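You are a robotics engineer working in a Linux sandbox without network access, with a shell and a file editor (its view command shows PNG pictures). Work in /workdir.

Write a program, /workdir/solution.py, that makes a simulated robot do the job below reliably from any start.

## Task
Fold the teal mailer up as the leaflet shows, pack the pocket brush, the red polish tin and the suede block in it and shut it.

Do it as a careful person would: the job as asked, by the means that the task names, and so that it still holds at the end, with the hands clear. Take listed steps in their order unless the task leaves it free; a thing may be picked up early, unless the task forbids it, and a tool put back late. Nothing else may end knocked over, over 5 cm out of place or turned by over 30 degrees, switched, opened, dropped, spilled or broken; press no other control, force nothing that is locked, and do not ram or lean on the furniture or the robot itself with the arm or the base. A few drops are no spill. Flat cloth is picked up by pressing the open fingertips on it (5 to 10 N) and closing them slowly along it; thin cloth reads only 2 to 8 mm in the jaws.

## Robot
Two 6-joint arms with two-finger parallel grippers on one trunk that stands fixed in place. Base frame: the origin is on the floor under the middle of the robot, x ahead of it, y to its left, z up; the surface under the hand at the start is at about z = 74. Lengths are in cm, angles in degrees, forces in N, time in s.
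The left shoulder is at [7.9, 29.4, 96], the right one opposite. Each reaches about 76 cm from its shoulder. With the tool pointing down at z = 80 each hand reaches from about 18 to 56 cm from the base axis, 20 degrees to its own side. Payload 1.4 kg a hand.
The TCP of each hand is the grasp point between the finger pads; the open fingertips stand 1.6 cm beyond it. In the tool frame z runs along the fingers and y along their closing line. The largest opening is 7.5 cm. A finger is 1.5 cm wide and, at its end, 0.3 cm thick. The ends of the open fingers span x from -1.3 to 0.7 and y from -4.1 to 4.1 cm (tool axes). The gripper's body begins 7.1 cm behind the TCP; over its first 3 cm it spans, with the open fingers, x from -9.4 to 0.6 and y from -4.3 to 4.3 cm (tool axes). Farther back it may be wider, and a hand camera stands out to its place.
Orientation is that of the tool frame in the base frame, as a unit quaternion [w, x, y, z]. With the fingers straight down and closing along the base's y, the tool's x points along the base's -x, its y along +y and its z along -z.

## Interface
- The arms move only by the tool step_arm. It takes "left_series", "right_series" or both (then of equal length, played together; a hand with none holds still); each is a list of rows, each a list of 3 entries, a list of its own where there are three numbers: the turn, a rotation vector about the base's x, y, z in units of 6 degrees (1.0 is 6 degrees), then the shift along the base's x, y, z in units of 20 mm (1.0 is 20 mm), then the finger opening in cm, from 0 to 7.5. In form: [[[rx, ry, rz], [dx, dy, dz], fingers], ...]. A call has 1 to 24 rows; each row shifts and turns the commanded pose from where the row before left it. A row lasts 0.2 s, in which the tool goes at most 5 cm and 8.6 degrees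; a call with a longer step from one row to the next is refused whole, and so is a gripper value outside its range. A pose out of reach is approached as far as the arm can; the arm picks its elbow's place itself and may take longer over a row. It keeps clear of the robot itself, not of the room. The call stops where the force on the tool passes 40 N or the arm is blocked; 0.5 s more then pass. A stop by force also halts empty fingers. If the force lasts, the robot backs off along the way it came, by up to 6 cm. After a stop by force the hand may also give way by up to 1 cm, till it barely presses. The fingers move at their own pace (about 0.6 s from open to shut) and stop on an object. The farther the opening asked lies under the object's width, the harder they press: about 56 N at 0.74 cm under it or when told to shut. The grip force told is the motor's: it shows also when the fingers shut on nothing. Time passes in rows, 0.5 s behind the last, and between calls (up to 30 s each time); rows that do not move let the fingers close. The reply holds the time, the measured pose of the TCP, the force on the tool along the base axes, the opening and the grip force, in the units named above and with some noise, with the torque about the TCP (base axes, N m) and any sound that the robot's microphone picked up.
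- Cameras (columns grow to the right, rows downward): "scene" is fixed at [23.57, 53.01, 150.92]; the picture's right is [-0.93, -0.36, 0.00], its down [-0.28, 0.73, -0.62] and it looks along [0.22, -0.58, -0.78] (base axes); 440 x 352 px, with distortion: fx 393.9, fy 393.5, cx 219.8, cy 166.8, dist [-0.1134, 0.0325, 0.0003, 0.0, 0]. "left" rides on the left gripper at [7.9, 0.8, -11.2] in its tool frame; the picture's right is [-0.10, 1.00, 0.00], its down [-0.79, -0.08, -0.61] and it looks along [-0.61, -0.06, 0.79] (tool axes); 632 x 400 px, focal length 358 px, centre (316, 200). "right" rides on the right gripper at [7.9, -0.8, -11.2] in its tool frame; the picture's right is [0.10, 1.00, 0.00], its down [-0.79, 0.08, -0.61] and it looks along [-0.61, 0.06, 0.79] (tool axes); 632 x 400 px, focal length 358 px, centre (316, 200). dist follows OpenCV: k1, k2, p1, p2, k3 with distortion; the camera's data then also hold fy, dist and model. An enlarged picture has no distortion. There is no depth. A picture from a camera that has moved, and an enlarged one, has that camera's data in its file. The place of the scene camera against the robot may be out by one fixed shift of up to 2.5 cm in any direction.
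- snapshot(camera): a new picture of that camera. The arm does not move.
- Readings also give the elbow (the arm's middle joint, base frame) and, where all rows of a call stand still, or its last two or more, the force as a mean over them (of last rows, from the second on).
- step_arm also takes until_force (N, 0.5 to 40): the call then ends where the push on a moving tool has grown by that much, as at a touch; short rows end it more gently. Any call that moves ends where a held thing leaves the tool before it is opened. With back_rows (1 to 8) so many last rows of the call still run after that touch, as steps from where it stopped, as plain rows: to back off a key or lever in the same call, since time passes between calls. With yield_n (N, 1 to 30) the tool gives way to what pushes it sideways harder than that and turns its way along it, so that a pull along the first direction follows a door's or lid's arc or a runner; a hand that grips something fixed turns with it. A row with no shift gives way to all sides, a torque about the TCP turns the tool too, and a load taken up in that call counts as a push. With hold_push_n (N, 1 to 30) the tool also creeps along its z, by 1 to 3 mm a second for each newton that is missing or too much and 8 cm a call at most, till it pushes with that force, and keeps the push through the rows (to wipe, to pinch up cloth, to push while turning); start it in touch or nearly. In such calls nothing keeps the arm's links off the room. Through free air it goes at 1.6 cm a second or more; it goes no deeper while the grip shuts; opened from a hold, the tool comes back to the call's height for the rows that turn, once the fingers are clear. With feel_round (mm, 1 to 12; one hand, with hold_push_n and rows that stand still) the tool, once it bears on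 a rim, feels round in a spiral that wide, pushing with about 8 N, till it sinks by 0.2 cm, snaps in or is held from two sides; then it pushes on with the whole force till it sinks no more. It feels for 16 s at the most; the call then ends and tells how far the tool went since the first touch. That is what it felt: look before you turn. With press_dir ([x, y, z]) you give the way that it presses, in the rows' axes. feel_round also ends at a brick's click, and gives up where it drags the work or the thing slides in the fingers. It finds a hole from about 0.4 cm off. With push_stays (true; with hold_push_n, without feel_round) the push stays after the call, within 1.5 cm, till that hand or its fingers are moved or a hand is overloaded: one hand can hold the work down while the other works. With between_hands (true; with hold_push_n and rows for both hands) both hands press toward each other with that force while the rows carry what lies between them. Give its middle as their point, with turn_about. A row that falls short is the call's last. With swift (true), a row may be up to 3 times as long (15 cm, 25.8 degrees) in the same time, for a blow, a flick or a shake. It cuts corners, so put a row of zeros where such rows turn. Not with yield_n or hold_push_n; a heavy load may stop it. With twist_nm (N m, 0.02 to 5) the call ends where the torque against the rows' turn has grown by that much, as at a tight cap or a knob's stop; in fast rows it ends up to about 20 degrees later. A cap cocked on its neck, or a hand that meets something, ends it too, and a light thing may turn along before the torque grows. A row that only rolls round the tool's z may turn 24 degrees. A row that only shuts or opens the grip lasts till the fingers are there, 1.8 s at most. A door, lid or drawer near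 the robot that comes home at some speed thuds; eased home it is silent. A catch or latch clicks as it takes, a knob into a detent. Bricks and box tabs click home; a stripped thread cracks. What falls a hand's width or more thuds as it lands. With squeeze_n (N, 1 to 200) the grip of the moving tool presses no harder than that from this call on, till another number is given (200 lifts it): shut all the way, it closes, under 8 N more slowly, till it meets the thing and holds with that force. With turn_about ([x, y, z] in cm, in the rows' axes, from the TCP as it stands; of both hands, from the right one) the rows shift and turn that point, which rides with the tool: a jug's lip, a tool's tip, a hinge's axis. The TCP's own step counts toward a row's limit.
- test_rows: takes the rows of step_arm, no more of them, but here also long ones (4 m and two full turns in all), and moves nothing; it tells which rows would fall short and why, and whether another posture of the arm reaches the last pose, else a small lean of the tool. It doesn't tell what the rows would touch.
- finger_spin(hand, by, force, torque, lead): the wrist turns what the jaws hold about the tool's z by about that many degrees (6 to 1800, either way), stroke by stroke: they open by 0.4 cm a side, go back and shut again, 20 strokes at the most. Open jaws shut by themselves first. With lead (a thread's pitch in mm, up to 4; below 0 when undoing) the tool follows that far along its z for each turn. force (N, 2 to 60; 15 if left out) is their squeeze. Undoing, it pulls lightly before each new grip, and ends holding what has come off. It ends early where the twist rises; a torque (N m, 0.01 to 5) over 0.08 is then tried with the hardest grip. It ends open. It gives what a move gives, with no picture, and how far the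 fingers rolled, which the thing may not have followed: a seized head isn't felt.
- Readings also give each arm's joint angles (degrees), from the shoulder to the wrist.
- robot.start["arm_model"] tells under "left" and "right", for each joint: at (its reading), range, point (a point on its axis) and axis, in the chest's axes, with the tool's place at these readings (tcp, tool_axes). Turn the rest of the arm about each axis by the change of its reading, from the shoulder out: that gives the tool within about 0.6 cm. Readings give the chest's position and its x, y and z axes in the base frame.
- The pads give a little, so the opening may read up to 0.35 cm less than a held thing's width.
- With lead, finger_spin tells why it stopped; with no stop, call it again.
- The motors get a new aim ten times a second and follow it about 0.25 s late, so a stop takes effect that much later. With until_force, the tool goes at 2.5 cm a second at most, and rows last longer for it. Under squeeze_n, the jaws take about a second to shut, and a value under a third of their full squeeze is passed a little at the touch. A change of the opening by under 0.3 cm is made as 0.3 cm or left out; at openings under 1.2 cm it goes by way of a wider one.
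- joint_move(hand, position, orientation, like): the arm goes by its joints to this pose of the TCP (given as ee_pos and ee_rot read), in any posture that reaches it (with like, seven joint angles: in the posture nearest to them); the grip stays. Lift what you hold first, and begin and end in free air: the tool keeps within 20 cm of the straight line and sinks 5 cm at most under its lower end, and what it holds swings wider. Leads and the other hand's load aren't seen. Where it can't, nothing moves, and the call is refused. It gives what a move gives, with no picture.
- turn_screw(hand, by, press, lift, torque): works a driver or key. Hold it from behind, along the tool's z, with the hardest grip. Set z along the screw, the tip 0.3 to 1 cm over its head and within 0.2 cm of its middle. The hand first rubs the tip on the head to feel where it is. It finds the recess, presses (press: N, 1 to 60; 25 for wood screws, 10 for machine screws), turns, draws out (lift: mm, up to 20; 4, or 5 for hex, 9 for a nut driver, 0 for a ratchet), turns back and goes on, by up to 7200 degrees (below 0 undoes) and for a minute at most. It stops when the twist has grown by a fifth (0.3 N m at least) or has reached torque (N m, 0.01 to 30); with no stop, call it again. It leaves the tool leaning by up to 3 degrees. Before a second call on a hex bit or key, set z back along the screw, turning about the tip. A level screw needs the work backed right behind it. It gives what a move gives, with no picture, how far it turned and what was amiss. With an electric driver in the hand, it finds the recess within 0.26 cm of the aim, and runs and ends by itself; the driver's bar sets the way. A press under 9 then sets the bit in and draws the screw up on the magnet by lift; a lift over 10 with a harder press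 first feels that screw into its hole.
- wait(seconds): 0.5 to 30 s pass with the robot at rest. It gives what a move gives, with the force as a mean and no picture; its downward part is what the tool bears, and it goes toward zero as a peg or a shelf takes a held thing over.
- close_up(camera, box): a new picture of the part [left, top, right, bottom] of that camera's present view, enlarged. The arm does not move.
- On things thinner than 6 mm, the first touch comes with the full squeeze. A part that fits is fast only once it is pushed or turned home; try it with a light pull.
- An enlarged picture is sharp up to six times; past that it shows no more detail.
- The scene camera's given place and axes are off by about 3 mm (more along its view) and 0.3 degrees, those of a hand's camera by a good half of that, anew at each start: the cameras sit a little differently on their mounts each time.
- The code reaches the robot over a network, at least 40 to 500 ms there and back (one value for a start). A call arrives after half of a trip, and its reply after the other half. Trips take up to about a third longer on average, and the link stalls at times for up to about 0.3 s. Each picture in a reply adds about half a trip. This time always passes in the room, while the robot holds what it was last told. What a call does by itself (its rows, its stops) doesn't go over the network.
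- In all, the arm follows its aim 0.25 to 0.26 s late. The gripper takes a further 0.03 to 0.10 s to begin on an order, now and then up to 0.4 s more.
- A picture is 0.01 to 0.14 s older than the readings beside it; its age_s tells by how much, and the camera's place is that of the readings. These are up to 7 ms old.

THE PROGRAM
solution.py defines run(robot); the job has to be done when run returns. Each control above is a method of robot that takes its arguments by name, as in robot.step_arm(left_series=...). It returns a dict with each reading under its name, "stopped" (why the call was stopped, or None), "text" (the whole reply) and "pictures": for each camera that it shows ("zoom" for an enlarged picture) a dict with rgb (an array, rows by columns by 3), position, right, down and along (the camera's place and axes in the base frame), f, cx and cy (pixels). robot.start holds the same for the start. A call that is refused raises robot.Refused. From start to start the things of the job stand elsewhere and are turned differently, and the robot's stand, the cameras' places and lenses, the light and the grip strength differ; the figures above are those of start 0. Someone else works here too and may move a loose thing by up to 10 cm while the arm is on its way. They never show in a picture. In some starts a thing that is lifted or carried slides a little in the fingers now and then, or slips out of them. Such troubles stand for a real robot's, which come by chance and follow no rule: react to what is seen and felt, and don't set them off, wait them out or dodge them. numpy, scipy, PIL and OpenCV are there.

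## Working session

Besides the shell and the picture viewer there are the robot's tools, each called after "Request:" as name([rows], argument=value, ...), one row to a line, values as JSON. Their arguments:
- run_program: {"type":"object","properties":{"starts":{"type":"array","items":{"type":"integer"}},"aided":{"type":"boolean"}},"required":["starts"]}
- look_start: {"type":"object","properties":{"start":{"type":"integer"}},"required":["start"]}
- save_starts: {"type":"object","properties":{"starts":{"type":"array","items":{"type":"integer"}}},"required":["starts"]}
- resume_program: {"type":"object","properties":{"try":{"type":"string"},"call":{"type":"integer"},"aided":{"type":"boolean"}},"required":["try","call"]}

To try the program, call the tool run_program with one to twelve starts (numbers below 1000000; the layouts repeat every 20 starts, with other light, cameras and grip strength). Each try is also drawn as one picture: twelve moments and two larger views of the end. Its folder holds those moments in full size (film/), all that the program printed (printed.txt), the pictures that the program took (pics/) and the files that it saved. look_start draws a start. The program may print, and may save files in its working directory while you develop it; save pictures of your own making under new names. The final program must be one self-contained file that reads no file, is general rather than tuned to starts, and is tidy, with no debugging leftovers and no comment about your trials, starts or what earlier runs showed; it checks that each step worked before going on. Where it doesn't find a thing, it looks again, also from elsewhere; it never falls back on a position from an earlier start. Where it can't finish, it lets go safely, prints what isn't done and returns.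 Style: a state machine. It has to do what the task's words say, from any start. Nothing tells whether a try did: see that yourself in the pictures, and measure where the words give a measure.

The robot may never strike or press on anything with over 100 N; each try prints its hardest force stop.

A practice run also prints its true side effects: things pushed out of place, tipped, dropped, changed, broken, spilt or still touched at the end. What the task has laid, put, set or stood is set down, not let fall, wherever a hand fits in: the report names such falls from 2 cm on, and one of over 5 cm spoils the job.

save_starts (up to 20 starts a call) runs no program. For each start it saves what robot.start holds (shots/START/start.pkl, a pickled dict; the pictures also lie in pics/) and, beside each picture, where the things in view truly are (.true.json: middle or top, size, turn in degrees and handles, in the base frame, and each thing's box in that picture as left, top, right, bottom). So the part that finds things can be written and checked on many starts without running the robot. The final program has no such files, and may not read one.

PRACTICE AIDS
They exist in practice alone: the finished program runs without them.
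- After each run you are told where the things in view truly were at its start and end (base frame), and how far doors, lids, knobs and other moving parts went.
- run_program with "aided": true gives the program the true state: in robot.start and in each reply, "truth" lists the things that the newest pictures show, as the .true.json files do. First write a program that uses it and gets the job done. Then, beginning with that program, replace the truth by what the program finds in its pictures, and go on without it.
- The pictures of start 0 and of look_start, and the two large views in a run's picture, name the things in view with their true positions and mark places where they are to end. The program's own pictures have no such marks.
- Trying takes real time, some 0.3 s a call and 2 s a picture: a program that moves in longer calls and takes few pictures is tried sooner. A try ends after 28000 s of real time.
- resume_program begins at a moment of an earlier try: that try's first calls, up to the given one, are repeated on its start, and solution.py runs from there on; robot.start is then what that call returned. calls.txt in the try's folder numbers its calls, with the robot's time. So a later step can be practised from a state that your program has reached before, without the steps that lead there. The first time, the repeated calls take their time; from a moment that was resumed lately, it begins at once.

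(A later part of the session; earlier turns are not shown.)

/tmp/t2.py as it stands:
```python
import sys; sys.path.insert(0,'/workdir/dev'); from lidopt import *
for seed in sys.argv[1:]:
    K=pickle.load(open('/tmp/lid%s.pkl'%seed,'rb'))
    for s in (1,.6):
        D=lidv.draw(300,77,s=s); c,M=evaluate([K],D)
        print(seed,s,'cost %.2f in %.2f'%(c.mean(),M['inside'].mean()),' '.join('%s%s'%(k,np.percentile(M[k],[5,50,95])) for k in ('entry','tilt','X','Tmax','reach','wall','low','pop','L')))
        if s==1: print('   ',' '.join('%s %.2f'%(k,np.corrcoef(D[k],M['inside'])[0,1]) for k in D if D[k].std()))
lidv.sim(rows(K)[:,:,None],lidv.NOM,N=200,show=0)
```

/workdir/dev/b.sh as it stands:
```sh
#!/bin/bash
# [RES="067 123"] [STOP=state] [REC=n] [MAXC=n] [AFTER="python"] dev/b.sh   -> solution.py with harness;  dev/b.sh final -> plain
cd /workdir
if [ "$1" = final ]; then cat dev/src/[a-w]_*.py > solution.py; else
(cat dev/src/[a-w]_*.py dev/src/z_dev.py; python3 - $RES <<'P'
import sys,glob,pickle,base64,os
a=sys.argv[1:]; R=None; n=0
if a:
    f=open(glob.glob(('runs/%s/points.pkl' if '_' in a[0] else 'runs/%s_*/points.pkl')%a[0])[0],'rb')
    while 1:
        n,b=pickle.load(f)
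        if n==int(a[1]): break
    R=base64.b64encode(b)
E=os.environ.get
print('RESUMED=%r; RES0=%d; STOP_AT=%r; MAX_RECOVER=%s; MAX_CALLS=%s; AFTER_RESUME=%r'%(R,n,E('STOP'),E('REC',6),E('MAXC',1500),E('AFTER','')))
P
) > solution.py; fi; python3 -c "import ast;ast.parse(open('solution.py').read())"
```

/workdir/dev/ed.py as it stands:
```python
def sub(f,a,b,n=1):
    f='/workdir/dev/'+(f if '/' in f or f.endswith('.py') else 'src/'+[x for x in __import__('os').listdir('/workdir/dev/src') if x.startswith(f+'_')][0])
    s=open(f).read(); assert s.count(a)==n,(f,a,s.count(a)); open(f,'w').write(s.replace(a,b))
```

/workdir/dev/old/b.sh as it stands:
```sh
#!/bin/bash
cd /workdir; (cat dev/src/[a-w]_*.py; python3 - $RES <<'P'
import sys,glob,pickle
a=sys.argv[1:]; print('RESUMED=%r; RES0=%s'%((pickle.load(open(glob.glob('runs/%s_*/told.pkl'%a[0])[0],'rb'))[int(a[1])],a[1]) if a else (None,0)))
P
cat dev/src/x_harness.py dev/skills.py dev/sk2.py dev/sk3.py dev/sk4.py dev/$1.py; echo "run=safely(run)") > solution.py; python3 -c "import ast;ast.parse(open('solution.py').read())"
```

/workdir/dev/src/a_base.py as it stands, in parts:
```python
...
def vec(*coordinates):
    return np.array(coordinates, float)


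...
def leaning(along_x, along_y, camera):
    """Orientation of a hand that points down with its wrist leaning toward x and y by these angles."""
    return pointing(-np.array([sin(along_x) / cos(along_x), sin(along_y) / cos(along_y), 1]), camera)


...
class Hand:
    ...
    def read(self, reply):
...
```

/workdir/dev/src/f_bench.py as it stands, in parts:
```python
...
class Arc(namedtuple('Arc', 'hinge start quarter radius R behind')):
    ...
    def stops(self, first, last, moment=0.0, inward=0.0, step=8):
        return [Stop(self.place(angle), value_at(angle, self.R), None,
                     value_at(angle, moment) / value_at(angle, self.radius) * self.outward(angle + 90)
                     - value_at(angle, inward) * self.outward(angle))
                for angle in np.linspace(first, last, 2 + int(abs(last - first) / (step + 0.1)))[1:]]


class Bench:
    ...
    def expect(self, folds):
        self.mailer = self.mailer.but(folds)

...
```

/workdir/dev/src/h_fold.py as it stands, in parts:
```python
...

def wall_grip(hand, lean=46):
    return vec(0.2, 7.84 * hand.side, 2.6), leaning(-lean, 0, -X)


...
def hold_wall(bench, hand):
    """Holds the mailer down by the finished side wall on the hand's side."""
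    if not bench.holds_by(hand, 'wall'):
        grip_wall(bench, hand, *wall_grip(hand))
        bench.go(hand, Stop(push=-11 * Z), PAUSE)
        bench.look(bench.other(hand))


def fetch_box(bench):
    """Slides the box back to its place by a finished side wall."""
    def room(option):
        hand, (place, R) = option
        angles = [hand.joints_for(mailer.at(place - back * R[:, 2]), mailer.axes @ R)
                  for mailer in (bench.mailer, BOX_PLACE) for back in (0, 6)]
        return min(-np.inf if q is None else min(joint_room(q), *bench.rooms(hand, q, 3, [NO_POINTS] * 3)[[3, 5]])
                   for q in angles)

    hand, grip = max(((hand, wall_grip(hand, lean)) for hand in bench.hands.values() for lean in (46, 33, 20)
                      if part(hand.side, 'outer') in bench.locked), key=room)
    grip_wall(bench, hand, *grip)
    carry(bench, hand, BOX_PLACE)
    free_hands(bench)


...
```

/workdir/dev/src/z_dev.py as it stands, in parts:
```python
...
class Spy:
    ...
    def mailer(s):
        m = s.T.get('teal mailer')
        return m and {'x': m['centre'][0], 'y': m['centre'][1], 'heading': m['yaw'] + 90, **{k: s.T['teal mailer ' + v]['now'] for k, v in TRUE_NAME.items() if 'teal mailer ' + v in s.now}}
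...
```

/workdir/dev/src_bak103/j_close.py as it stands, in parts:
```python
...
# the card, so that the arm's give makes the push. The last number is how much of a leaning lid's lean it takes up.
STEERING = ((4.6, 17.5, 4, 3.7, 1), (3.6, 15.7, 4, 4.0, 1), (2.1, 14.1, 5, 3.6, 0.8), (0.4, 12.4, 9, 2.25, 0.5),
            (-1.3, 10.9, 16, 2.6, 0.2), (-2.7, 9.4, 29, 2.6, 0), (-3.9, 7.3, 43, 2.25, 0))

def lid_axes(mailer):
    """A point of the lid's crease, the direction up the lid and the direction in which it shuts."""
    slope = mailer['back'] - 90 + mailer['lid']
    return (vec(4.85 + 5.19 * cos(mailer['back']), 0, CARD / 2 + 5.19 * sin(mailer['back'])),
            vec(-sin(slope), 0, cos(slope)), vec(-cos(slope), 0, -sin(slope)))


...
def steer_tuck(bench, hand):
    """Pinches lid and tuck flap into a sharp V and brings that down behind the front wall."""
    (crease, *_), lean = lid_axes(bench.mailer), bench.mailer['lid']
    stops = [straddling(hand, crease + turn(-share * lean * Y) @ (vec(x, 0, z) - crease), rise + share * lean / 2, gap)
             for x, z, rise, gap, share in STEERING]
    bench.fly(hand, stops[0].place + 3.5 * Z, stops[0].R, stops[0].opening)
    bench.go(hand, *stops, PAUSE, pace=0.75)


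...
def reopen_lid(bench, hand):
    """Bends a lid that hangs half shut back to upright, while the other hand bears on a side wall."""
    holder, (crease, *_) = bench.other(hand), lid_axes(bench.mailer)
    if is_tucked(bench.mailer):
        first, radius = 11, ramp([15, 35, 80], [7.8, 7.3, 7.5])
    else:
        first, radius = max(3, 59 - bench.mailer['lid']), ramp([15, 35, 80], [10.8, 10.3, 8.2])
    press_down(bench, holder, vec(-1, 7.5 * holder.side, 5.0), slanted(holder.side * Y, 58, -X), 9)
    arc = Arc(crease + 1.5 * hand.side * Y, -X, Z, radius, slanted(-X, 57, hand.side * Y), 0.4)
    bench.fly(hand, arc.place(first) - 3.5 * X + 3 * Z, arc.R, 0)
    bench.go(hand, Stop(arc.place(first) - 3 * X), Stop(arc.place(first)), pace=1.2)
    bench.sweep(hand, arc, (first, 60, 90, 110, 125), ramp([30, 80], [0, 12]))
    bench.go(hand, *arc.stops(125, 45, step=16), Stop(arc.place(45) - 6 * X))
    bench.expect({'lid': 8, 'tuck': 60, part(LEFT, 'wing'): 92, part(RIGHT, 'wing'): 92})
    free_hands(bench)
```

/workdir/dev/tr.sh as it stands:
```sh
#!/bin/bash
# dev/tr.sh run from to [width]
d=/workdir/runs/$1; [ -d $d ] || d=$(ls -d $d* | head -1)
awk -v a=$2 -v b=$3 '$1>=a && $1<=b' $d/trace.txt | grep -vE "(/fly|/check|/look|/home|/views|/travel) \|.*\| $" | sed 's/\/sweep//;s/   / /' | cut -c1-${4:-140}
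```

```bash
cd /workdir; cat > /tmp/e.py <<'E'
exec(open('/workdir/dev/ed.py').read())
p='/workdir/dev/src/j_close.py'; s=open(p).read()
a=s.index('STEERING = '); b=s.index('\n\n\ndef lid_axes')
T='''STEERING = ((4.3, 17.3, 15, 3.6, 1), (3.1, 15.7, 8, 4.3, 1), (1.9, 14.1, 5, 3.7, 0.8), (0.4, 12.3, 8, 2.2, 0.5),
            (-1.4, 10.7, 15, 2.55, 0.2), (-2.8, 9.2, 27, 2.55, 0), (-3.8, 7.0, 38, 2.2, 0), (-4.2, 6.1, 42, 2.2, 0))'''
open(p,'w').write(s[:a]+T+s[b:]); exec(T)
import pickle,numpy as np; pickle.dump(np.array(STEERING)[:,:4],open('/tmp/lid35.pkl','wb'))
sub('j',"(crease, *_), lean = lid_axes(bench.mailer), bench.mailer['lid']\n","(crease, *_), lean = lid_axes(bench.mailer), bench.mailer['back'] - 90 + bench.mailer['lid']\n")
sub('j',"(first, 60, 90, 110, 125)","(first, 60, 90, 105, 118)")
sub('j',"arc.stops(125, 45, step=16)","arc.stops(118, 45, step=16)")
sub('j',"bench.expect({'lid': 8, 'tuck': 60,","bench.expect({'back': 90, 'lid': 3, 'tuck': 60,")
sub('h','''def wall_grip(hand, lean=46):
    return vec(0.2, 7.84 * hand.side, 2.6), leaning(-lean, 0, -X)''','''def wall_grip(bench, hand, lean=46):
    """Once the tuck flap hangs over the box, the gripper's body only passes it farther forward."""
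    return vec(0.2 if bench.mailer['tuck'] < 30 else -2.2, 7.84 * hand.side, 2.6), leaning(-lean, 0, -X)''')
sub('h',"*wall_grip(hand))","*wall_grip(bench, hand))")
sub('h','''    hand, grip = max(((hand, wall_grip(hand, lean)) for hand in bench.hands.values() for lean in (46, 33, 20)
''','''    leans = (46, 33, 20) if bench.mailer['tuck'] < 30 else (46, 41)
    hand, grip = max(((hand, wall_grip(bench, hand, lean)) for hand in bench.hands.values() for lean in leans
''')
E
python3 /tmp/e.py; grep -n "wall_grip(" dev/src/*.py; python3 /tmp/t2.py 35 2>/dev/null | head -3; RES="103_start72 644" dev/b.sh
```

```text
dev/src/h_fold.py:223:def wall_grip(bench, hand, lean=46):
dev/src/h_fold.py:244:        grip_wall(bench, hand, *wall_grip(bench, hand))
dev/src/h_fold.py:259:    hand, grip = max(((hand, wall_grip(bench, hand, lean)) for hand in bench.hands.values() for lean in leans
dev/src/h_fold.py:315:        grip, R = front_grip(holder, 90) if by_front else wall_grip(holder)
35 1 cost 0.69 in 1.00 entry[0.5 1.6 2.7] tilt[0.2 0.3 0.7] X[0.  0.1 0.6] Tmax[108.2 122.8 136.7] reach[2.6 3.  3.5] wall[0.5 1.  1.7] low[1.  2.5 3.5] pop[2.6 3.3 4.1] L[70.4 78.  87.4]
    L nan T nan ex nan ez nan eg nan er nan ML nan MT nan mu nan mut nan W nan rub nan soft nan grip nan Tlim nan
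35 0.6 cost 0.35 in 1.00 entry[1.  1.7 2.4] tilt[0.2 0.3 0.5] X[0.  0.1 0.3] Tmax[114.7 123.8 132.4] reach[2.8 3.  3.3] wall[0.7 1.  1.4] low[1.7 2.5 3.2] pop[2.9 3.3 3.7] L[73.4 78.1 83.3]
```

Request:
resume_program(try="103_start72", call=644, aided=true)

```text
start 72: the program ran to its end; ended at 1406 s after 75 calls; force stops 0; side effects: care box front is still touched; care box left side is still touched; picture: runs/104_start72/film.png
truly, at the start (base frame, cm): teal mailer middle [27.0, 1.5, 74.1], turned -78.0 degrees; pocket brush middle [47.6, 36.6, 75.0], turned 73.0 degrees; teal mailer inside top [27.4, 1.6, 74.2], turned -78.0 degrees; red polish tin middle [34.4, -26.0, 74.9], turned 99.0 degrees; suede block middle [57.8, -7.2, 74.9], turned 106.0 degrees; teal mailer right wall top middle [29.9, -11.7, 74.1], turned to -0.0 degrees (shut 90.0, open 0.0); teal mailer right inner wall middle [30.5, -14.4, 74.1], turned to -0.0 degrees (shut 90.0, open 0.0); teal mailer right outer wall middle [29.3, -8.9, 74.1], turned to -0.0 degrees (shut 90.0, open 0.0); teal mailer right back ear middle [36.2, -6.7, 74.1], turned to 0.0 degrees (shut 90.0, open 0.0); teal mailer right front ear middle [22.0, -9.7, 74.1], turned to -0.0 degrees (shut 90.0, open 0.0); teal mailer left back ear middle [32.1, 12.7, 74.1], turned to 0.0 degrees (shut 90.0, open 0.0); teal mailer right lid wing middle [43.5, -4.3, 74.1], turned to 0.0 degrees (shut 90.0, open 0.0); teal mailer left outer wall middle [24.8, 12.0, 74.1], turned to -0.0 degrees (shut 90.0, open 0.0); teal mailer left wall top middle [24.2, 14.7, 74.1], turned to -0.0 degrees (shut 90.0, open 0.0); teal mailer back wall middle [34.3, 3.1, 74.1], turned to -0.0 degrees (shut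 90.0, open 0.0); teal mailer left inner wall middle [23.6, 17.4, 74.1], turned to -0.0 degrees (shut 90.0, open 0.0)
truly, at the end (base frame, cm): teal mailer middle [62.3, -9.2, 74.1], turned -90.0 degrees; pocket brush middle [61.9, -4.0, 75.2], turned 94.0 degrees; teal mailer inside top [62.7, -9.2, 74.2], turned -90.0 degrees; red polish tin middle [62.8, -8.8, 75.1], turned -96.0 degrees; suede block middle [62.0, -13.9, 75.1], turned 94.0 degrees; teal mailer left wall top middle [62.3, -1.4, 79.3], turned to 93.5 degrees (shut 90.0, open 0.0); teal mailer left inner wall middle [62.3, -1.7, 76.7], turned to 85.6 degrees (shut 90.0, open 0.0); teal mailer left outer wall middle [62.3, -1.2, 76.7], turned to 90.5 degrees (shut 90.0, open 0.0); teal mailer front wall middle [57.5, -9.2, 76.7], turned to 91.5 degrees (shut 90.0, open 0.0); teal mailer left lid wing middle [65.3, -2.0, 84.2], turned to 89.7 degrees (shut 90.0, open 0.0); teal mailer back wall middle [67.1, -9.2, 76.7], turned to 91.3 degrees (shut 90.0, open 0.0); teal mailer lid middle [67.2, -9.2, 84.0], turned to -3.2 degrees (shut 90.0, open 0.0); teal mailer tuck flap middle [65.6, -9.2, 90.2], turned to 53.6 degrees (shut 90.0, open 0.0); teal mailer right wall top middle [62.3, -17.1, 79.3], turned to 95.2 degrees (shut 90.0, open 0.0); teal mailer right inner wall middle [62.3, -16.8, 76.7], turned to 83.9 degrees (shut 90.0, open 0.0); teal mailer right outer wall middle [62.3, -17.3, 76.7], turned to 89.5 degrees (shut 90.0, open 0.0)
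truly, parts that move: teal mailer right wall top turns from 90 (shut) to 0 (open) degrees: -0 at the start, -0.1 to 103.5 on the way, 95.2 at the end; teal mailer right inner wall turns from 90 (shut) to 0 (open) degrees: -0 at the start, -0 to 106.9 on the way, 83.9 at the end; teal mailer right outer wall turns from 90 (shut) to 0 (open) degrees: -0 at the start, -0 to 90.5 on the way, 89.5 at the end; teal mailer right back ear turns from 90 (shut) to 0 (open) degrees: 0 at the start, -51.7 to 172 on the way, 89.4 at the end; teal mailer right front ear turns from 90 (shut) to 0 (open) degrees: -0 at the start, -0.5 to 165.3 on the way, 89.4 at the end; teal mailer left back ear turns from 90 (shut) to 0 (open) degrees: 0 at the start, -51.7 to 171.9 on the way, 91.3 at the end; teal mailer right lid wing turns from 90 (shut) to 0 (open) degrees: 0 at the start, -1.8 to 172 on the way, 83.8 at the end; teal mailer left outer wall turns from 90 (shut) to 0 (open) degrees: -0 at the start, -0 to 90.5 on the way, 90.5 at the end
```

```bash
cd /workdir; sed 's/ \(brush\|tin\|block\)\[[^]]*\]//g' runs/104_*/trace.txt | grep -E "=|SET|DONE" | grep -v STATE | cut -c1-130 | head -30
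```

```text
645   grip_wall:6/fly |l e[0.2 0 0.5] F[1 -1 -1] g3.0 | M[45.7 1 0.1 4 0 ] F=91 B=89 L=-5 T=53 LO=90 LT=94 LI=85 LFE=89 LBE=89 LW=
646   grip_wall:8 |l e[0.9 -0.6 0.7] F[2 0 -4] g0.0 | M[50.6 -0.4 0.1 3 0 ] RI=84
646 SETBACK the left wall is not between the fingers ['advance', 'fetch_box', 'grip_wall']
648   clear_hands:14/home |l e[0.1 0 0 ] F[0 0 4] g2.5 | RO=90 RT=95 RBE=89 RW=97
652  saw recover:10/check [51.2 -0.8 2.7] d[0.6 -0.4 -0.3] LT=90(94) m100/0.78 0.2s
654 SETBACK the left wall is not between the fingers ['advance', 'fetch_box', 'grip_wall']
660  saw recover:10/check [54.5 -2.6 -10.2] d[0.7 -0.6 -0.2] RT=90(95) RI=90(84) m115/0.87 0.1s
662   grip_wall:8 |l e[0.6 0 0.2] F[3 -1 -4] g0.0 | M[56.3 -4.2 0.1 -29 0 ] L=-4
662 SETBACK the left wall is not between the fingers ['advance', 'fetch_box', 'grip_wall']
669  saw recover:10/check [57 -4.7 -29.6] d[0.7 -0.5 -0.6] RT=90(95) RI=90(84) m88/0.81 0.2s
671 SETBACK the left wall is not between the fingers ['advance', 'fetch_box', 'grip_wall']
678  saw recover:10/check [58 -6.3 -52.5] d[0.8 -0.6 -0.5] RT=90(95) RI=90(84) m85/0.73 0.2s
680 SETBACK the right wall is not between the fingers ['advance', 'fetch_box', 'grip_wall']
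689  saw recover:10/check [59.3 -7.5 -36.3] d[0.8 -0.5 -0.3] RT=90(95) RI=90(84) m90/0.71 0.2s
691 SETBACK the right wall is not between the fingers ['advance', 'fetch_box', 'grip_wall']
700  saw recover:10/check [61.2 -7.8 -15.7] d[0.8 -0.4 -0.7] RT=90(95) RI=90(84) m98/0.80 0.2s
704  saw set_wings:6/check [61.2 -8.1 -15.6] d[0.8 -0.7 -0.6] LT=90(94) RT=90(95) RW=96(97) m114/0.77 0.6s
708   spread_wing:7 |r e[0.1 0.2 -0.2] F[-2 0 2] g0.0 | RW=84
714  saw set_wings:6/check [61.1 -8.1 -15.4] d[0.7 -0.7 -0.4] LT=90(94) RW=83(84) m117/0.82 0.6s
716   grip_wall:8 |l e[-2.2 -2.8 2.2] F[16 1 -14] g1.9 | M[62.3 -9.2 0.1 0 0 ] B=91 LFE=91 LBE=91
719 SETBACK the right hand does not reach [ 71. -25.  85.] ['advance', 'set_wings', 'pinch_wing', 'fly', 'travel', 'joints_near']
```

```bash
cd /workdir; dev/tr.sh 103_start72 685 690 110; cat > /tmp/e.py <<'E'
exec(open('/workdir/dev/ed.py').read())
sub('h','''def wall_grip(bench, hand, lean=46):
    """Once the tuck flap hangs over the box, the gripper's body only passes it farther forward."""
    return vec(0.2 if bench.mailer['tuck'] < 30 else -2.2, 7.84 * hand.side, 2.6), leaning(-lean, 0, -X)''','''def wall_grip(hand, lean=46):
    return vec(0.2, 7.84 * hand.side, 2.6), leaning(-lean, 0, -X)''')
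sub('h',"*wall_grip(bench, hand))","*wall_grip(hand))")
sub('h',"wall_grip(bench, hand, lean))","wall_grip(hand, lean))")
sub('h',"else (46, 41)\n","else (46,)  # a steeper hand would meet the folded flap\n")
E
python3 /tmp/e.py; RES="103_start72 644" REC=2 dev/b.sh
```

```text
686 grip_wall:8 |l e[0.2 0.1 -0.2] F[1 0 -1] g0.6 | 
687 hold_wall:4 |l e[0 0.1 -0.3] F[1 0 -12] g0.6 | 
689  saw hold_wall:5/look [44.8 -0.2 1.1] d[0.5 -0.4 0.1] LT=90(94) RI=90(84) m52/0.99 0.0s
```

Request:
resume_program(try="103_start72", call=644, aided=true)

```text
start 72: the program ran to its end; ended at 1349 s after 37 calls; force stops 0; side effects: none; picture: runs/105_start72/film.png
truly, at the start (base frame, cm): teal mailer middle [27.0, 1.5, 74.1], turned -78.0 degrees; pocket brush middle [47.6, 36.6, 75.0], turned 73.0 degrees; teal mailer inside top [27.4, 1.6, 74.2], turned -78.0 degrees; red polish tin middle [34.4, -26.0, 74.9], turned 99.0 degrees; suede block middle [57.8, -7.2, 74.9], turned 106.0 degrees; teal mailer right wall top middle [29.9, -11.7, 74.1], turned to -0.0 degrees (shut 90.0, open 0.0); teal mailer right inner wall middle [30.5, -14.4, 74.1], turned to -0.0 degrees (shut 90.0, open 0.0); teal mailer right outer wall middle [29.3, -8.9, 74.1], turned to -0.0 degrees (shut 90.0, open 0.0); teal mailer right back ear middle [36.2, -6.7, 74.1], turned to 0.0 degrees (shut 90.0, open 0.0); teal mailer right front ear middle [22.0, -9.7, 74.1], turned to -0.0 degrees (shut 90.0, open 0.0); teal mailer left back ear middle [32.1, 12.7, 74.1], turned to 0.0 degrees (shut 90.0, open 0.0); teal mailer right lid wing middle [43.5, -4.3, 74.1], turned to 0.0 degrees (shut 90.0, open 0.0); teal mailer left outer wall middle [24.8, 12.0, 74.1],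 turned to -0.0 degrees (shut 90.0, open 0.0); teal mailer left wall top middle [24.2, 14.7, 74.1], turned to -0.0 degrees (shut 90.0, open 0.0); teal mailer back wall middle [34.3, 3.1, 74.1], turned to -0.0 degrees (shut 90.0, open 0.0); teal mailer left inner wall middle [23.6, 17.4, 74.1], turned to -0.0 degrees (shut 90.0, open 0.0)
truly, at the end (base frame, cm): teal mailer left wall top middle [42.6, 8.5, 79.3], turned to 93.7 degrees (shut 90.0, open 0.0); teal mailer right wall top middle [42.6, -7.2, 79.3], turned to 94.3 degrees (shut 90.0, open 0.0); teal mailer left outer wall middle [42.6, 8.7, 76.7], turned to 89.5 degrees (shut 90.0, open 0.0); teal mailer right outer wall middle [42.6, -7.5, 76.7], turned to 89.5 degrees (shut 90.0, open 0.0); teal mailer left lid wing middle [42.6, 7.9, 77.2], turned to 89.8 degrees (shut 90.0, open 0.0); teal mailer right lid wing middle [42.6, -6.6, 77.2], turned to 88.8 degrees (shut 90.0, open 0.0); teal mailer right inner wall middle [42.6, -6.9, 76.7], turned to 84.8 degrees (shut 90.0, open 0.0); teal mailer lid middle [42.6, 0.6, 79.1], turned to 91.5 degrees (shut 90.0, open 0.0); teal mailer front wall middle [37.7, 0.7, 76.7], turned to 89.5 degrees (shut 90.0, open 0.0); teal mailer tuck flap middle [37.9, 0.7, 76.6], turned to 88.0 degrees (shut 90.0, open 0.0); teal mailer back wall middle [47.4, 0.6, 76.7], turned to 91.0 degrees (shut 90.0, open 0.0)
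truly, parts that move: teal mailer right wall top turns from 90 (shut) to 0 (open) degrees: -0 at the start, -0 to 95.7 on the way, 94.3 at the end; teal mailer right inner wall turns from 90 (shut) to 0 (open) degrees: -0 at the start, -0 to 84.8 on the way, 84.8 at the end; teal mailer right outer wall turns from 90 (shut) to 0 (open) degrees: -0 at the start, -0 to 89.6 on the way, 89.5 at the end; teal mailer right back ear turns from 90 (shut) to 0 (open) degrees: 0 at the start, 0 to 89.4 on the way, 89.4 at the end; teal mailer right front ear turns from 90 (shut) to 0 (open) degrees: -0 at the start, -0 to 89.4 on the way, 89.4 at the end; teal mailer left back ear turns from 90 (shut) to 0 (open) degrees: 0 at the start, 0 to 0 on the way, 0 at the end; teal mailer right lid wing turns from 90 (shut) to 0 (open) degrees: 0 at the start, 0 to 96.6 on the way, 88.8 at the end; teal mailer left outer wall turns from 90 (shut) to 0 (open) degrees: -0 at the start, -0 to 89.5 on the way, 89.5 at the end
```

```bash
cd /workdir; sed 's/ \(brush\|tin\|block\)\[[^]]*\]//g' runs/105_*/trace.txt | grep -E "=|SET|DONE" | grep -v STATE | cut -c1-130 | head -30
```

```text
645   grip_wall:6/fly |r e[0.1 0 -0.4] F[0 0 1] g3.0 | M[45.7 1 0.1 4 0 ] F=91 B=89 L=-5 T=53 LT=94 RO=90 RT=95 RI=84 RFE=89 RBE=8
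646   grip_wall:8 |r e[0.4 0.3 -0.1] F[2 0 -3] g0.6 | M[45.7 1.9 0.1 4 0 ] LI=85 RW=89
649   free_hands:3/home |r e[0.3 0 0.1] F[0 0 0] g2.5 | LO=90 LW=90
651  saw advance:5/check [43 0.2 -0.4] d[0.5 -0.4 -0.4] LT=90(94) LI=90(85) RT=90(94) RI=90(85) RW=95(89) m53/0.97 0.0s
656  saw set_wings:6/check [43.1 0.3 -0.5] d[0.6 -0.3 -0.5] LT=90(94) LI=90(85) RT=90(94) RW=88(89) m118/0.98 0.2s
661  saw set_wings:6/check [43.2 0.1 -0.6] d[0.7 -0.5 -0.6] LT=90(94) LW=90(90) RT=90(94) RI=90(85) m124/0.93 0.2s
665   steer_tuck:6 |l e[0.5 -0.2 0.4] F[-2 1 1] g2.0 | B=92 L=76 T=122
666   press_lid:8 |l e[-0.2 0.1 -0.5] F[-1 1 0] g5.0 | L=80 T=98
668   press_lid:12 |l e[0.3 0 0.2] F[0 -2 -8] g5.0 | L=92 T=88
675  saw shut:20/check [43.1 0.3 -0.6] d[0.5 -0.3 -0.6] L=89(92) T=89(88) LT=90(94) LI=90(85) RT=90(94) RI=90(85) m103/0.87 0.4s
681 DONE t=1349 {'X': 43, 'Y': 1, 'H': 0, 'F': 90, 'L': 92, 'T': 88, 'LO': 90, 'LT': 94, 'LI': 85, 'LW': 90, 'RO': 90, 'RT': 94, '
```

```bash
cd /workdir; dev/b.sh final; cp solution.py dev/final_106.py; rm -rf dev/src_bak103; cp -r dev/src dev/src_bak106; wc solution.py; grep -n "DEBUG\|open(\|truth" solution.py; python3 -m pyflakes solution.py 2>&1 | head
```

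```text
  2609  15336 126413 solution.py
python3.13: No module named pyflakes
```

Request:
run_program(starts=[106,107,108,110,111,112,115,117,119,124,125,138])

```text
start 106: the program ran to its end; ended at 1154 s after 531 calls; force stops 0; side effects: none; picture: runs/106_start106/film.png
truly, at the start (base frame, cm): teal mailer middle [33.6, 7.1, 74.1], turned -150.0 degrees; pocket brush middle [40.5, 40.7, 75.0], turned 95.0 degrees; teal mailer inside top [33.8, 6.7, 74.2], turned -150.0 degrees; red polish tin middle [40.3, -29.8, 74.9], turned -51.0 degrees; suede block middle [42.9, -21.3, 74.9], turned 6.0 degrees; teal mailer right lid wing middle [33.1, -10.4, 74.1], turned to 0.0 degrees (shut 90.0, open 0.0); teal mailer left front ear middle [38.5, 18.3, 74.1], turned to -0.0 degrees (shut 90.0, open 0.0); teal mailer right back ear middle [28.6, -4.2, 74.1], turned to 0.0 degrees (shut 90.0, open 0.0); teal mailer front wall middle [29.8, 13.5, 74.1], turned to 0.0 degrees (shut 90.0, open 0.0); teal mailer left outer wall middle [42.8, 12.4, 74.1], turned to -0.0 degrees (shut 90.0, open 0.0); teal mailer lid middle [41.0, -5.7, 74.1], turned to -0.0 degrees (shut 90.0, open 0.0); teal mailer left wall top middle [45.3, 13.8, 74.1], turned to -0.0 degrees (shut 90.0, open 0.0); teal mailer back wall middle [37.3, 0.6, 74.1], turned to -0.0 degrees (shut 90.0, open 0.0); teal mailer left inner wall middle [47.7, 15.2, 74.1], turned to -0.0 degrees (shut 90.0, open 0.0); teal mailer right outer wall middle [24.3, 1.7, 74.1], turned to -0.0 degrees (shut 90.0, open 0.0); teal mailer tuck flap middle [44.5, -11.8, 74.1], turned to -0.0 degrees (shut 90.0, open 0.0)
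truly, at the end (base frame, cm): teal mailer left wall top middle [43.8, 7.7, 79.3], turned to 95.2 degrees (shut 90.0, open 0.0); teal mailer right wall top middle [43.7, -8.0, 79.3], turned to 91.9 degrees (shut 90.0, open 0.0); teal mailer left outer wall middle [43.8, 8.0, 76.7], turned to 89.5 degrees (shut 90.0, open 0.0); teal mailer left lid wing middle [43.8, 7.1, 77.2], turned to 91.2 degrees (shut 90.0, open 0.0); teal mailer right outer wall middle [43.7, -8.2, 76.7], turned to 89.5 degrees (shut 90.0, open 0.0); teal mailer right inner wall middle [43.7, -7.7, 76.8], turned to 87.3 degrees (shut 90.0, open 0.0); teal mailer right lid wing middle [43.7, -7.3, 77.2], turned to 92.6 degrees (shut 90.0, open 0.0); teal mailer front wall middle [38.9, -0.1, 76.7], turned to 89.4 degrees (shut 90.0, open 0.0); teal mailer lid middle [43.8, -0.1, 79.1], turned to 91.5 degrees (shut 90.0, open 0.0); teal mailer tuck flap middle [39.1, -0.1, 76.6], turned to 88.0 degrees (shut 90.0, open 0.0); teal mailer back wall middle [48.6, -0.2, 76.7], turned to 91.0 degrees (shut 90.0, open 0.0)
truly, parts that move: teal mailer right lid wing turns from 90 (shut) to 0 (open) degrees: 0 at the start, 0 to 172 on the way, 92.6 at the end; teal mailer left front ear turns from 90 (shut) to 0 (open) degrees: -0 at the start, -0 to 170.9 on the way, 89.4 at the end; teal mailer right back ear turns from 90 (shut) to 0 (open) degrees: 0 at the start, -73.4 to 167.6 on the way, 89.4 at the end; teal mailer front wall turns from 90 (shut) to 0 (open) degrees: 0 at the start, 0 to 90.6 on the way, 89.4 at the end; teal mailer left outer wall turns from 90 (shut) to 0 (open) degrees: -0 at the start, -0 to 90.5 on the way, 89.5 at the end; teal mailer lid turns from 90 (shut) to 0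 (open) degrees: -0 at the start, -1.7 to 91.5 on the way, 91.5 at the end; teal mailer left wall top turns from 90 (shut) to 0 (open) degrees: -0 at the start, -0.1 to 103.5 on the way, 95.2 at the end; teal mailer back wall turns from 90 (shut) to 0 (open) degrees: -0 at the start, -0.1 to 167.9 on the way, 91 at the end
The mailer is folded, packed and shut.

start 107: the program ran to its end; ended at 1133 s after 560 calls; force stops 0; side effects: none; picture: runs/106_start107/film.png
truly, at the start (base frame, cm): teal mailer middle [32.3, 11.1, 74.1], turned -73.0 degrees; pocket brush middle [59.0, 40.8, 75.0], turned -9.0 degrees; teal mailer inside top [32.7, 11.2, 74.2], turned -73.0 degrees; red polish tin middle [42.6, -21.5, 74.9], turned -23.0 degrees; suede block middle [41.9, -13.3, 74.9], turned -69.0 degrees; teal mailer right front ear middle [28.2, -0.5, 74.1], turned to -0.0 degrees (shut 90.0, open 0.0); teal mailer right wall top middle [36.2, -1.8, 74.1], turned to -0.0 degrees (shut 90.0, open 0.0); teal mailer right inner wall middle [37.0, -4.5, 74.1], turned to -0.0 degrees (shut 90.0, open 0.0); teal mailer right outer wall middle [35.4, 0.9, 74.1], turned to -0.0 degrees (shut 90.0, open 0.0); teal mailer left back ear middle [36.4, 22.7, 74.1], turned to 0.0 degrees (shut 90.0, open 0.0); teal mailer left outer wall middle [29.2, 21.4, 74.1], turned to -0.0 degrees (shut 90.0, open 0.0); teal mailer front wall middle [25.2, 9.0, 74.1], turned to 0.0 degrees (shut 90.0, open 0.0); teal mailer left wall top middle [28.4, 24.1, 74.1], turned to -0.0 degrees (shut 90.0, open 0.0); teal mailer left inner wall middle [27.6, 26.7, 74.1], turned to -0.0 degrees (shut 90.0, open 0.0); teal mailer back wall middle [39.5, 13.3, 74.1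], turned to -0.0 degrees (shut 90.0, open 0.0); teal mailer right back ear middle [42.2, 3.7, 74.1], turned to 0.0 degrees (shut 90.0, open 0.0)
truly, at the end (base frame, cm): teal mailer right wall top middle [44.6, -7.9, 79.3], turned to 95.4 degrees (shut 90.0, open 0.0); teal mailer left wall top middle [45.1, 7.8, 79.3], turned to 94.8 degrees (shut 90.0, open 0.0); teal mailer right outer wall middle [44.6, -8.2, 76.7], turned to 89.5 degrees (shut 90.0, open 0.0); teal mailer right inner wall middle [44.6, -7.7, 76.7], turned to 83.8 degrees (shut 90.0, open 0.0); teal mailer right lid wing middle [44.6, -7.1, 77.2], turned to 95.8 degrees (shut 90.0, open 0.0); teal mailer left outer wall middle [45.1, 8.0, 76.7], turned to 89.5 degrees (shut 90.0, open 0.0); teal mailer left lid wing middle [45.1, 7.2, 77.2], turned to 90.1 degrees (shut 90.0, open 0.0); teal mailer front wall middle [40.0, 0.1, 76.7], turned to 89.4 degrees (shut 90.0, open 0.0); teal mailer tuck flap middle [40.2, 0.1, 76.6], turned to 88.0 degrees (shut 90.0, open 0.0); teal mailer lid middle [44.9, -0.1, 79.1], turned to 91.5 degrees (shut 90.0, open 0.0); teal mailer back wall middle [49.7, -0.2, 76.7], turned to 91.0 degrees (shut 90.0, open 0.0); leaflet middle [67.3, 10.8, 87.3], turned -92.0 degrees
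truly, parts that move: teal mailer right front ear turns from 90 (shut) to 0 (open) degrees: -0 at the start, -0 to 163.9 on the way, 89.4 at the end; teal mailer right wall top turns from 90 (shut) to 0 (open) degrees: -0 at the start, -0 to 103.6 on the way, 95.4 at the end; teal mailer right inner wall turns from 90 (shut) to 0 (open) degrees: -0 at the start, -0.1 to 107 on the way, 83.8 at the end; teal mailer right outer wall turns from 90 (shut) to 0 (open) degrees: -0 at the start, -0 to 90.5 on the way, 89.5 at the end; teal mailer left back ear turns from 90 (shut) to 0 (open) degrees: 0 at the start, -60.6 to 168.8 on the way, 89.4 at the end; teal mailer left outer wall turns from 90 (shut) to 0 (open) degrees: -0 at the start, -0 to 90.5 on the way, 89.5 at the end; teal mailer front wall turns from 90 (shut) to 0 (open) degrees: 0 at the start, 0 to 91.1 on the way, 89.4 at the end; teal mailer left wall top turns from 90 (shut) to 0 (open) degrees: -0 at the start, -0.1 to 103.3 on the way, 94.8 at the end
The mailer is folded, packed and shut.

start 108: the program ran to its end; ended at 1028 s after 517 calls; force stops 0; side effects: none; picture: runs/106_start108/film.png
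truly, at the start (base frame, cm): teal mailer middle [38.0, 3.8, 74.1], turned -63.0 degrees; pocket brush middle [60.8, 28.7, 75.0], turned 73.0 degrees; teal mailer inside top [38.3, 4.0, 74.2], turned -63.0 degrees; red polish tin middle [55.6, -10.6, 74.9], turned 11.0 degrees; suede block middle [63.1, 9.1, 75.0], turned 17.0 degrees; teal mailer right front ear middle [35.9, -8.3, 74.1], turned to 0.0 degrees (shut 90.0, open 0.0); teal mailer left inner wall middle [30.6, 18.4, 74.1], turned to -0.0 degrees (shut 90.0, open 0.0); teal mailer left wall top middle [31.9, 15.9, 74.1], turned to -0.0 degrees (shut 90.0, open 0.0); teal mailer left outer wall middle [33.2, 13.4, 74.1], turned to -0.0 degrees (shut 90.0, open 0.0); teal mailer front wall middle [31.3, 0.5, 74.1], turned to 0.0 degrees (shut 90.0, open 0.0); teal mailer left back ear middle [40.0, 15.9, 74.1], turned to 0.0 degrees (shut 90.0, open 0.0); teal mailer right outer wall middle [42.8, -5.7, 74.1], turned to 0.0 degrees (shut 90.0, open 0.0); teal mailer right wall top middle [44.0, -8.3, 74.1], turned to -0.0 degrees (shut 90.0, open 0.0); teal mailer right inner wall middle [45.3, -10.7, 74.1], turned to -0.0 degrees (shut 90.0, open 0.0); teal mailer left front ear middle [27.0, 9.4, 74.1], turned to -0.0 degrees (shut 90.0, open 0.0); teal mailer left lid wing middle [47.2, 18.7, 74.1], turned to 0.0 degrees (shut 90.0, open 0.0)
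truly, at the end (base frame, cm): teal mailer middle [44.2, -0.6, 74.1], turned -93.0 degrees; teal mailer inside top [44.6, -0.6, 74.2], turned -93.0 degrees; teal mailer right wall top middle [43.8, -8.5, 79.3], turned to 95.6 degrees (shut 90.0, open 0.0); teal mailer right outer wall middle [43.8, -8.7, 76.7], turned to 89.5 degrees (shut 90.0, open 0.0); teal mailer left wall top middle [44.7, 7.2, 79.3], turned to 93.9 degrees (shut 90.0, open 0.0); teal mailer right inner wall middle [43.8, -8.2, 76.7], turned to 83.6 degrees (shut 90.0, open 0.0); teal mailer right lid wing middle [43.8, -7.6, 77.2], turned to 96.5 degrees (shut 90.0, open 0.0); teal mailer left outer wall middle [44.7, 7.5, 76.7], turned to 89.5 degrees (shut 90.0, open 0.0); teal mailer left inner wall middle [44.7, 7.0, 76.7], turned to 85.3 degrees (shut 90.0, open 0.0); teal mailer left lid wing middle [44.6, 6.6, 77.2], turned to 91.6 degrees (shut 90.0, open 0.0); teal mailer lid middle [44.3, -0.6, 79.1], turned to 91.4 degrees (shut 90.0, open 0.0); teal mailer front wall middle [39.4, -0.3, 76.7], turned to 89.4 degrees (shut 90.0, open 0.0); teal mailer tuck flap middle [39.6, -0.4, 76.6], turned to 88.0 degrees (shut 90.0, open 0.0); teal mailer back wall middle [49.0, -0.9, 76.7], turned to 91.0 degrees (shut 90.0, open 0.0)
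truly, parts that move: teal mailer right front ear turns from 90 (shut) to 0 (open) degrees: 0 at the start, 0 to 167.3 on the way, 89.4 at the end; teal mailer left inner wall turns from 90 (shut) to 0 (open) degrees: -0 at the start, -0 to 106.5 on the way, 85.3 at the end; teal mailer left wall top turns from 90 (shut) to 0 (open) degrees: -0 at the start, -0.1 to 103.2 on the way, 93.9 at the end; teal mailer left outer wall turns from 90 (shut) to 0 (open) degrees: -0 at the start, -0 to 90.5 on the way, 89.5 at the end; teal mailer front wall turns from 90 (shut) to 0 (open) degrees: 0 at the start, 0 to 91.1 on the way, 89.4 at the end; teal mailer left back ear turns from 90 (shut) to 0 (open) degrees: 0 at the start, -61.4 to 172 on the way, 89.4 at the end; teal mailer right outer wall turns from 90 (shut) to 0 (open) degrees: 0 at the start, 0 to 90.5 on the way, 89.5 at the end; teal mailer right wall top turns from 90 (shut) to 0 (open) degrees: -0 at the start, -0 to 103.4 on the way, 95.6 at the end
The mailer is folded, packed and shut.

start 110: the program ran to its end; ended at 1177 s after 582 calls; force stops 0; side effects: none; picture: runs/106_start110/film.png
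truly, at the start (base frame, cm): teal mailer middle [44.6, -6.1, 74.1], turned -74.0 degrees; pocket brush middle [51.3, 19.0, 75.0], turned -58.0 degrees; teal mailer inside top [45.0, -6.0, 74.2], turned -74.0 degrees; red polish tin middle [61.0, -32.0, 74.9], turned -29.0 degrees; suede block middle [64.1, -4.0, 75.1], turned 22.0 degrees; teal mailer right front ear middle [40.3, -17.6, 74.1], turned to -0.0 degrees (shut 90.0, open 0.0); teal mailer right inner wall middle [49.1, -21.7, 74.1], turned to 0.0 degrees (shut 90.0, open 0.0); teal mailer right wall top middle [48.3, -19.1, 74.1], turned to 0.0 degrees (shut 90.0, open 0.0); teal mailer left front ear middle [34.9, 1.5, 74.1], turned to -0.0 degrees (shut 90.0, open 0.0); teal mailer right outer wall middle [47.5, -16.3, 74.1], turned to 0.0 degrees (shut 90.0, open 0.0); teal mailer front wall middle [37.5, -8.1, 74.1], turned to -0.0 degrees (shut 90.0, open 0.0); teal mailer left inner wall middle [40.1, 9.6, 74.1], turned to -0.0 degrees (shut 90.0, open 0.0); teal mailer left wall top middle [40.9, 6.9, 74.1], turned to -0.0 degrees (shut 90.0, open 0.0); teal mailer left outer wall middle [41.7, 4.2, 74.1], turned to -0.0 degrees (shut 90.0, open 0.0); teal mailer right back ear middle [54.3, -13.6, 74.1], turned to 0.0 degrees (shut 90.0, open 0.0); teal mailer left back ear middle [48.9, 5.5, 74.1], turned to 0.0 degrees (shut 90.0, open 0.0)
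truly, at the end (base frame, cm): teal mailer right wall top middle [43.8, -7.2, 79.3], turned to 95.3 degrees (shut 90.0, open 0.0); teal mailer left wall top middle [43.9, 8.6, 79.3], turned to 94.0 degrees (shut 90.0, open 0.0); teal mailer right outer wall middle [43.8, -7.4, 76.7], turned to 89.5 degrees (shut 90.0, open 0.0); teal mailer left outer wall middle [43.9, 8.8, 76.7], turned to 89.5 degrees (shut 90.0, open 0.0); teal mailer right inner wall middle [43.8, -6.9, 76.7], turned to 83.9 degrees (shut 90.0, open 0.0); teal mailer right lid wing middle [43.8, -6.4, 77.2], turned to 94.6 degrees (shut 90.0, open 0.0); teal mailer left lid wing middle [43.9, 7.9, 77.2], turned to 90.3 degrees (shut 90.0, open 0.0); teal mailer front wall middle [39.0, 0.7, 76.7], turned to 89.4 degrees (shut 90.0, open 0.0); teal mailer lid middle [43.9, 0.7, 79.1], turned to 91.5 degrees (shut 90.0, open 0.0); teal mailer tuck flap middle [39.2, 0.7, 76.6], turned to 88.0 degrees (shut 90.0, open 0.0); teal mailer back wall middle [48.6, 0.7, 76.7], turned to 91.0 degrees (shut 90.0, open 0.0)
truly, parts that move: teal mailer right front ear turns from 90 (shut) to 0 (open) degrees: -0 at the start, -0 to 165.5 on the way, 89.4 at the end; teal mailer right inner wall turns from 90 (shut) to 0 (open) degrees: 0 at the start, 0 to 107.8 on the way, 83.9 at the end; teal mailer right wall top turns from 90 (shut) to 0 (open) degrees: 0 at the start, -0.1 to 103.3 on the way, 95.3 at the end; teal mailer left front ear turns from 90 (shut) to 0 (open) degrees: -0 at the start, -0 to 167.3 on the way, 89.4 at the end; teal mailer right outer wall turns from 90 (shut) to 0 (open) degrees: 0 at the start, 0 to 90.5 on the way, 89.5 at the end; teal mailer front wall turns from 90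 (shut) to 0 (open) degrees: -0 at the start, -0 to 90.3 on the way, 89.4 at the end; teal mailer left inner wall turns from 90 (shut) to 0 (open) degrees: -0 at the start, -0 to 107.7 on the way, 85.2 at the end; teal mailer left wall top turns from 90 (shut) to 0 (open) degrees: -0 at the start, -0 to 103.4 on the way, 94 at the end
The mailer is folded, packed and shut.

start 111: the program ran to its end; ended at 1120 s after 570 calls; force stops 0; side effects: none; picture: runs/106_start111/film.png
truly, at the start (base frame, cm): teal mailer middle [32.3, 2.1, 74.1], turned -106.0 degrees; pocket brush middle [47.3, 23.9, 75.0], turned 109.0 degrees; teal mailer inside top [32.7, 2.0, 74.2], turned -106.0 degrees; red polish tin middle [51.2, -19.6, 74.9], turned 28.0 degrees; suede block middle [47.0, -28.6, 74.9], turned -136.0 degrees; teal mailer right inner wall middle [27.8, -13.5, 74.1], turned to -0.0 degrees (shut 90.0, open 0.0); teal mailer right back ear middle [36.6, -9.4, 74.1], turned to 0.0 degrees (shut 90.0, open 0.0); teal mailer right wall top middle [28.6, -10.9, 74.1], turned to -0.0 degrees (shut 90.0, open 0.0); teal mailer front wall middle [25.2, 4.2, 74.1], turned to 0.0 degrees (shut 90.0, open 0.0); teal mailer left front ear middle [28.1, 13.7, 74.1], turned to -0.0 degrees (shut 90.0, open 0.0); teal mailer right outer wall middle [29.4, -8.1, 74.1], turned to -0.0 degrees (shut 90.0, open 0.0); teal mailer right lid wing middle [44.1, -10.8, 74.1], turned to 0.0 degrees (shut 90.0, open 0.0); teal mailer left outer wall middle [35.3, 12.4, 74.1], turned to -0.0 degrees (shut 90.0, open 0.0); teal mailer left wall top middle [36.1, 15.1, 74.1], turned to -0.0 degrees (shut 90.0, open 0.0); teal mailer left inner wall middle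 [36.8, 17.8, 74.1], turned to -0.0 degrees (shut 90.0, open 0.0); teal mailer right front ear middle [22.6, -5.4, 74.1], turned to -0.0 degrees (shut 90.0, open 0.0)
truly, at the end (base frame, cm): teal mailer right wall top middle [45.7, -9.2, 79.3], turned to 94.3 degrees (shut 90.0, open 0.0); teal mailer left wall top middle [45.6, 6.5, 79.3], turned to 95.0 degrees (shut 90.0, open 0.0); teal mailer right outer wall middle [45.7, -9.4, 76.7], turned to 89.5 degrees (shut 90.0, open 0.0); teal mailer left outer wall middle [45.6, 6.8, 76.7], turned to 89.5 degrees (shut 90.0, open 0.0); teal mailer right inner wall middle [45.7, -8.9, 76.7], turned to 84.9 degrees (shut 90.0, open 0.0); teal mailer right lid wing middle [45.7, -8.4, 77.2], turned to 94.7 degrees (shut 90.0, open 0.0); teal mailer left lid wing middle [45.6, 5.9, 77.2], turned to 90.3 degrees (shut 90.0, open 0.0); teal mailer front wall middle [40.8, -1.3, 76.7], turned to 89.4 degrees (shut 90.0, open 0.0); teal mailer tuck flap middle [41.0, -1.3, 76.6], turned to 88.1 degrees (shut 90.0, open 0.0); teal mailer lid middle [45.7, -1.3, 79.1], turned to 91.4 degrees (shut 90.0, open 0.0); teal mailer back wall middle [50.5, -1.3, 76.7], turned to 91.1 degrees (shut 90.0, open 0.0)
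truly, parts that move: teal mailer right inner wall turns from 90 (shut) to 0 (open) degrees: -0 at the start, -0 to 108 on the way, 84.9 at the end; teal mailer right back ear turns from 90 (shut) to 0 (open) degrees: 0 at the start, -53.3 to 171.9 on the way, 89.4 at the end; teal mailer right wall top turns from 90 (shut) to 0 (open) degrees: -0 at the start, -0 to 103.2 on the way, 94.3 at the end; teal mailer front wall turns from 90 (shut) to 0 (open) degrees: 0 at the start, 0 to 91 on the way, 89.4 at the end; teal mailer left front ear turns from 90 (shut) to 0 (open) degrees: -0 at the start, -0 to 171.2 on the way, 89.4 at the end; teal mailer right outer wall turns from 90 (shut) to 0 (open) degrees: -0 at the start, -0 to 90.5 on the way, 89.5 at the end; teal mailer right lid wing turns from 90 (shut) to 0 (open) degrees: 0 at the start, 0 to 172 on the way, 94.7 at the end; teal mailer left outer wall turns from 90 (shut) to 0 (open) degrees: -0 at the start, -0 to 90.5 on the way, 89.5 at the end
Trying again: stopped in row 11 (right hand): the held thing left the tool; the commanded pose is now the measured one
The mailer is folded, packed and shut.

start 112: the program ran to its end; ended at 1085 s after 564 calls; force stops 0; side effects: none; picture: runs/106_start112/film.png
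truly, at the start (base frame, cm): teal mailer middle [27.0, 1.5, 74.1], turned -78.0 degrees; pocket brush middle [47.6, 36.6, 75.0], turned 73.0 degrees; teal mailer inside top [27.4, 1.6, 74.2], turned -78.0 degrees; red polish tin middle [34.4, -26.0, 74.9], turned 99.0 degrees; suede block middle [57.8, -7.2, 74.9], turned 106.0 degrees; teal mailer right inner wall middle [30.5, -14.4, 74.1], turned to -0.0 degrees (shut 90.0, open 0.0); teal mailer left back ear middle [32.1, 12.7, 74.1], turned to 0.0 degrees (shut 90.0, open 0.0); teal mailer left lid wing middle [39.7, 13.6, 74.1], turned to 0.0 degrees (shut 90.0, open 0.0); teal mailer right wall top middle [29.9, -11.7, 74.1], turned to -0.0 degrees (shut 90.0, open 0.0); teal mailer right back ear middle [36.2, -6.7, 74.1], turned to 0.0 degrees (shut 90.0, open 0.0); teal mailer right outer wall middle [29.3, -8.9, 74.1], turned to -0.0 degrees (shut 90.0, open 0.0); teal mailer left inner wall middle [23.6, 17.4, 74.1], turned to -0.0 degrees (shut 90.0, open 0.0); teal mailer left wall top middle [24.2, 14.7, 74.1], turned to -0.0 degrees (shut 90.0, open 0.0); teal mailer left outer wall middle [24.8, 12.0, 74.1], turned to -0.0 degrees (shut 90.0, open 0.0); teal mailer right lid wing middle [43.5, -4.3, 74.1], turned to 0.0 degrees (shut 90.0, open 0.0); teal mailer back wall middle [34.3, 3.1, 74.1], turned to -0.0 degrees (shut 90.0, open 0.0)
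truly, at the end (base frame, cm): teal mailer right wall top middle [43.3, -7.8, 79.3], turned to 95.9 degrees (shut 90.0, open 0.0); teal mailer left wall top middle [44.3, 7.9, 79.3], turned to 94.2 degrees (shut 90.0, open 0.0); teal mailer right outer wall middle [43.3, -8.0, 76.7], turned to 89.5 degrees (shut 90.0, open 0.0); teal mailer right inner wall middle [43.3, -7.5, 76.7], turned to 83.3 degrees (shut 90.0, open 0.0); teal mailer right lid wing middle [43.3, -7.0, 77.2], turned to 94.1 degrees (shut 90.0, open 0.0); teal mailer left outer wall middle [44.3, 8.2, 76.7], turned to 89.5 degrees (shut 90.0, open 0.0); teal mailer left lid wing middle [44.3, 7.3, 77.2], turned to 89.1 degrees (shut 90.0, open 0.0); teal mailer left inner wall middle [44.3, 7.7, 76.7], turned to 85.0 degrees (shut 90.0, open 0.0); teal mailer lid middle [43.8, 0.1, 79.1], turned to 91.5 degrees (shut 90.0, open 0.0); teal mailer front wall middle [39.0, 0.4, 76.7], turned to 89.4 degrees (shut 90.0, open 0.0); teal mailer tuck flap middle [39.2, 0.4, 76.6], turned to 88.0 degrees (shut 90.0, open 0.0); teal mailer back wall middle [48.6, -0.2, 76.7], turned to 91.0 degrees (shut 90.0, open 0.0)
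truly, parts that move: teal mailer right inner wall turns from 90 (shut) to 0 (open) degrees: -0 at the start, -0 to 106.9 on the way, 83.3 at the end; teal mailer left back ear turns from 90 (shut) to 0 (open) degrees: 0 at the start, -39.7 to 166.2 on the way, 89.4 at the end; teal mailer left lid wing turns from 90 (shut) to 0 (open) degrees: 0 at the start, 0 to 172 on the way, 89.1 at the end; teal mailer right wall top turns from 90 (shut) to 0 (open) degrees: -0 at the start, -0.1 to 103.4 on the way, 95.9 at the end; teal mailer right back ear turns from 90 (shut) to 0 (open) degrees: 0 at the start, -39.8 to 170.8 on the way, 89.4 at the end; teal mailer right outer wall turns from 90 (shut) to 0 (open) degrees: -0 at the start, -0 to 90.5 on the way, 89.5 at the end; teal mailer left inner wall turns from 90 (shut) to 0 (open) degrees: -0 at the start, -0.5 to 107.8 on the way, 85 at the end; teal mailer left wall top turns from 90 (shut) to 0 (open) degrees: -0 at the start, -0.5 to 102.9 on the way, 94.2 at the end
The mailer is folded, packed and shut.

start 115: the program ran to its end; ended at 1236 s after 560 calls; force stops 0; side effects: none; picture: runs/106_start115/film.png
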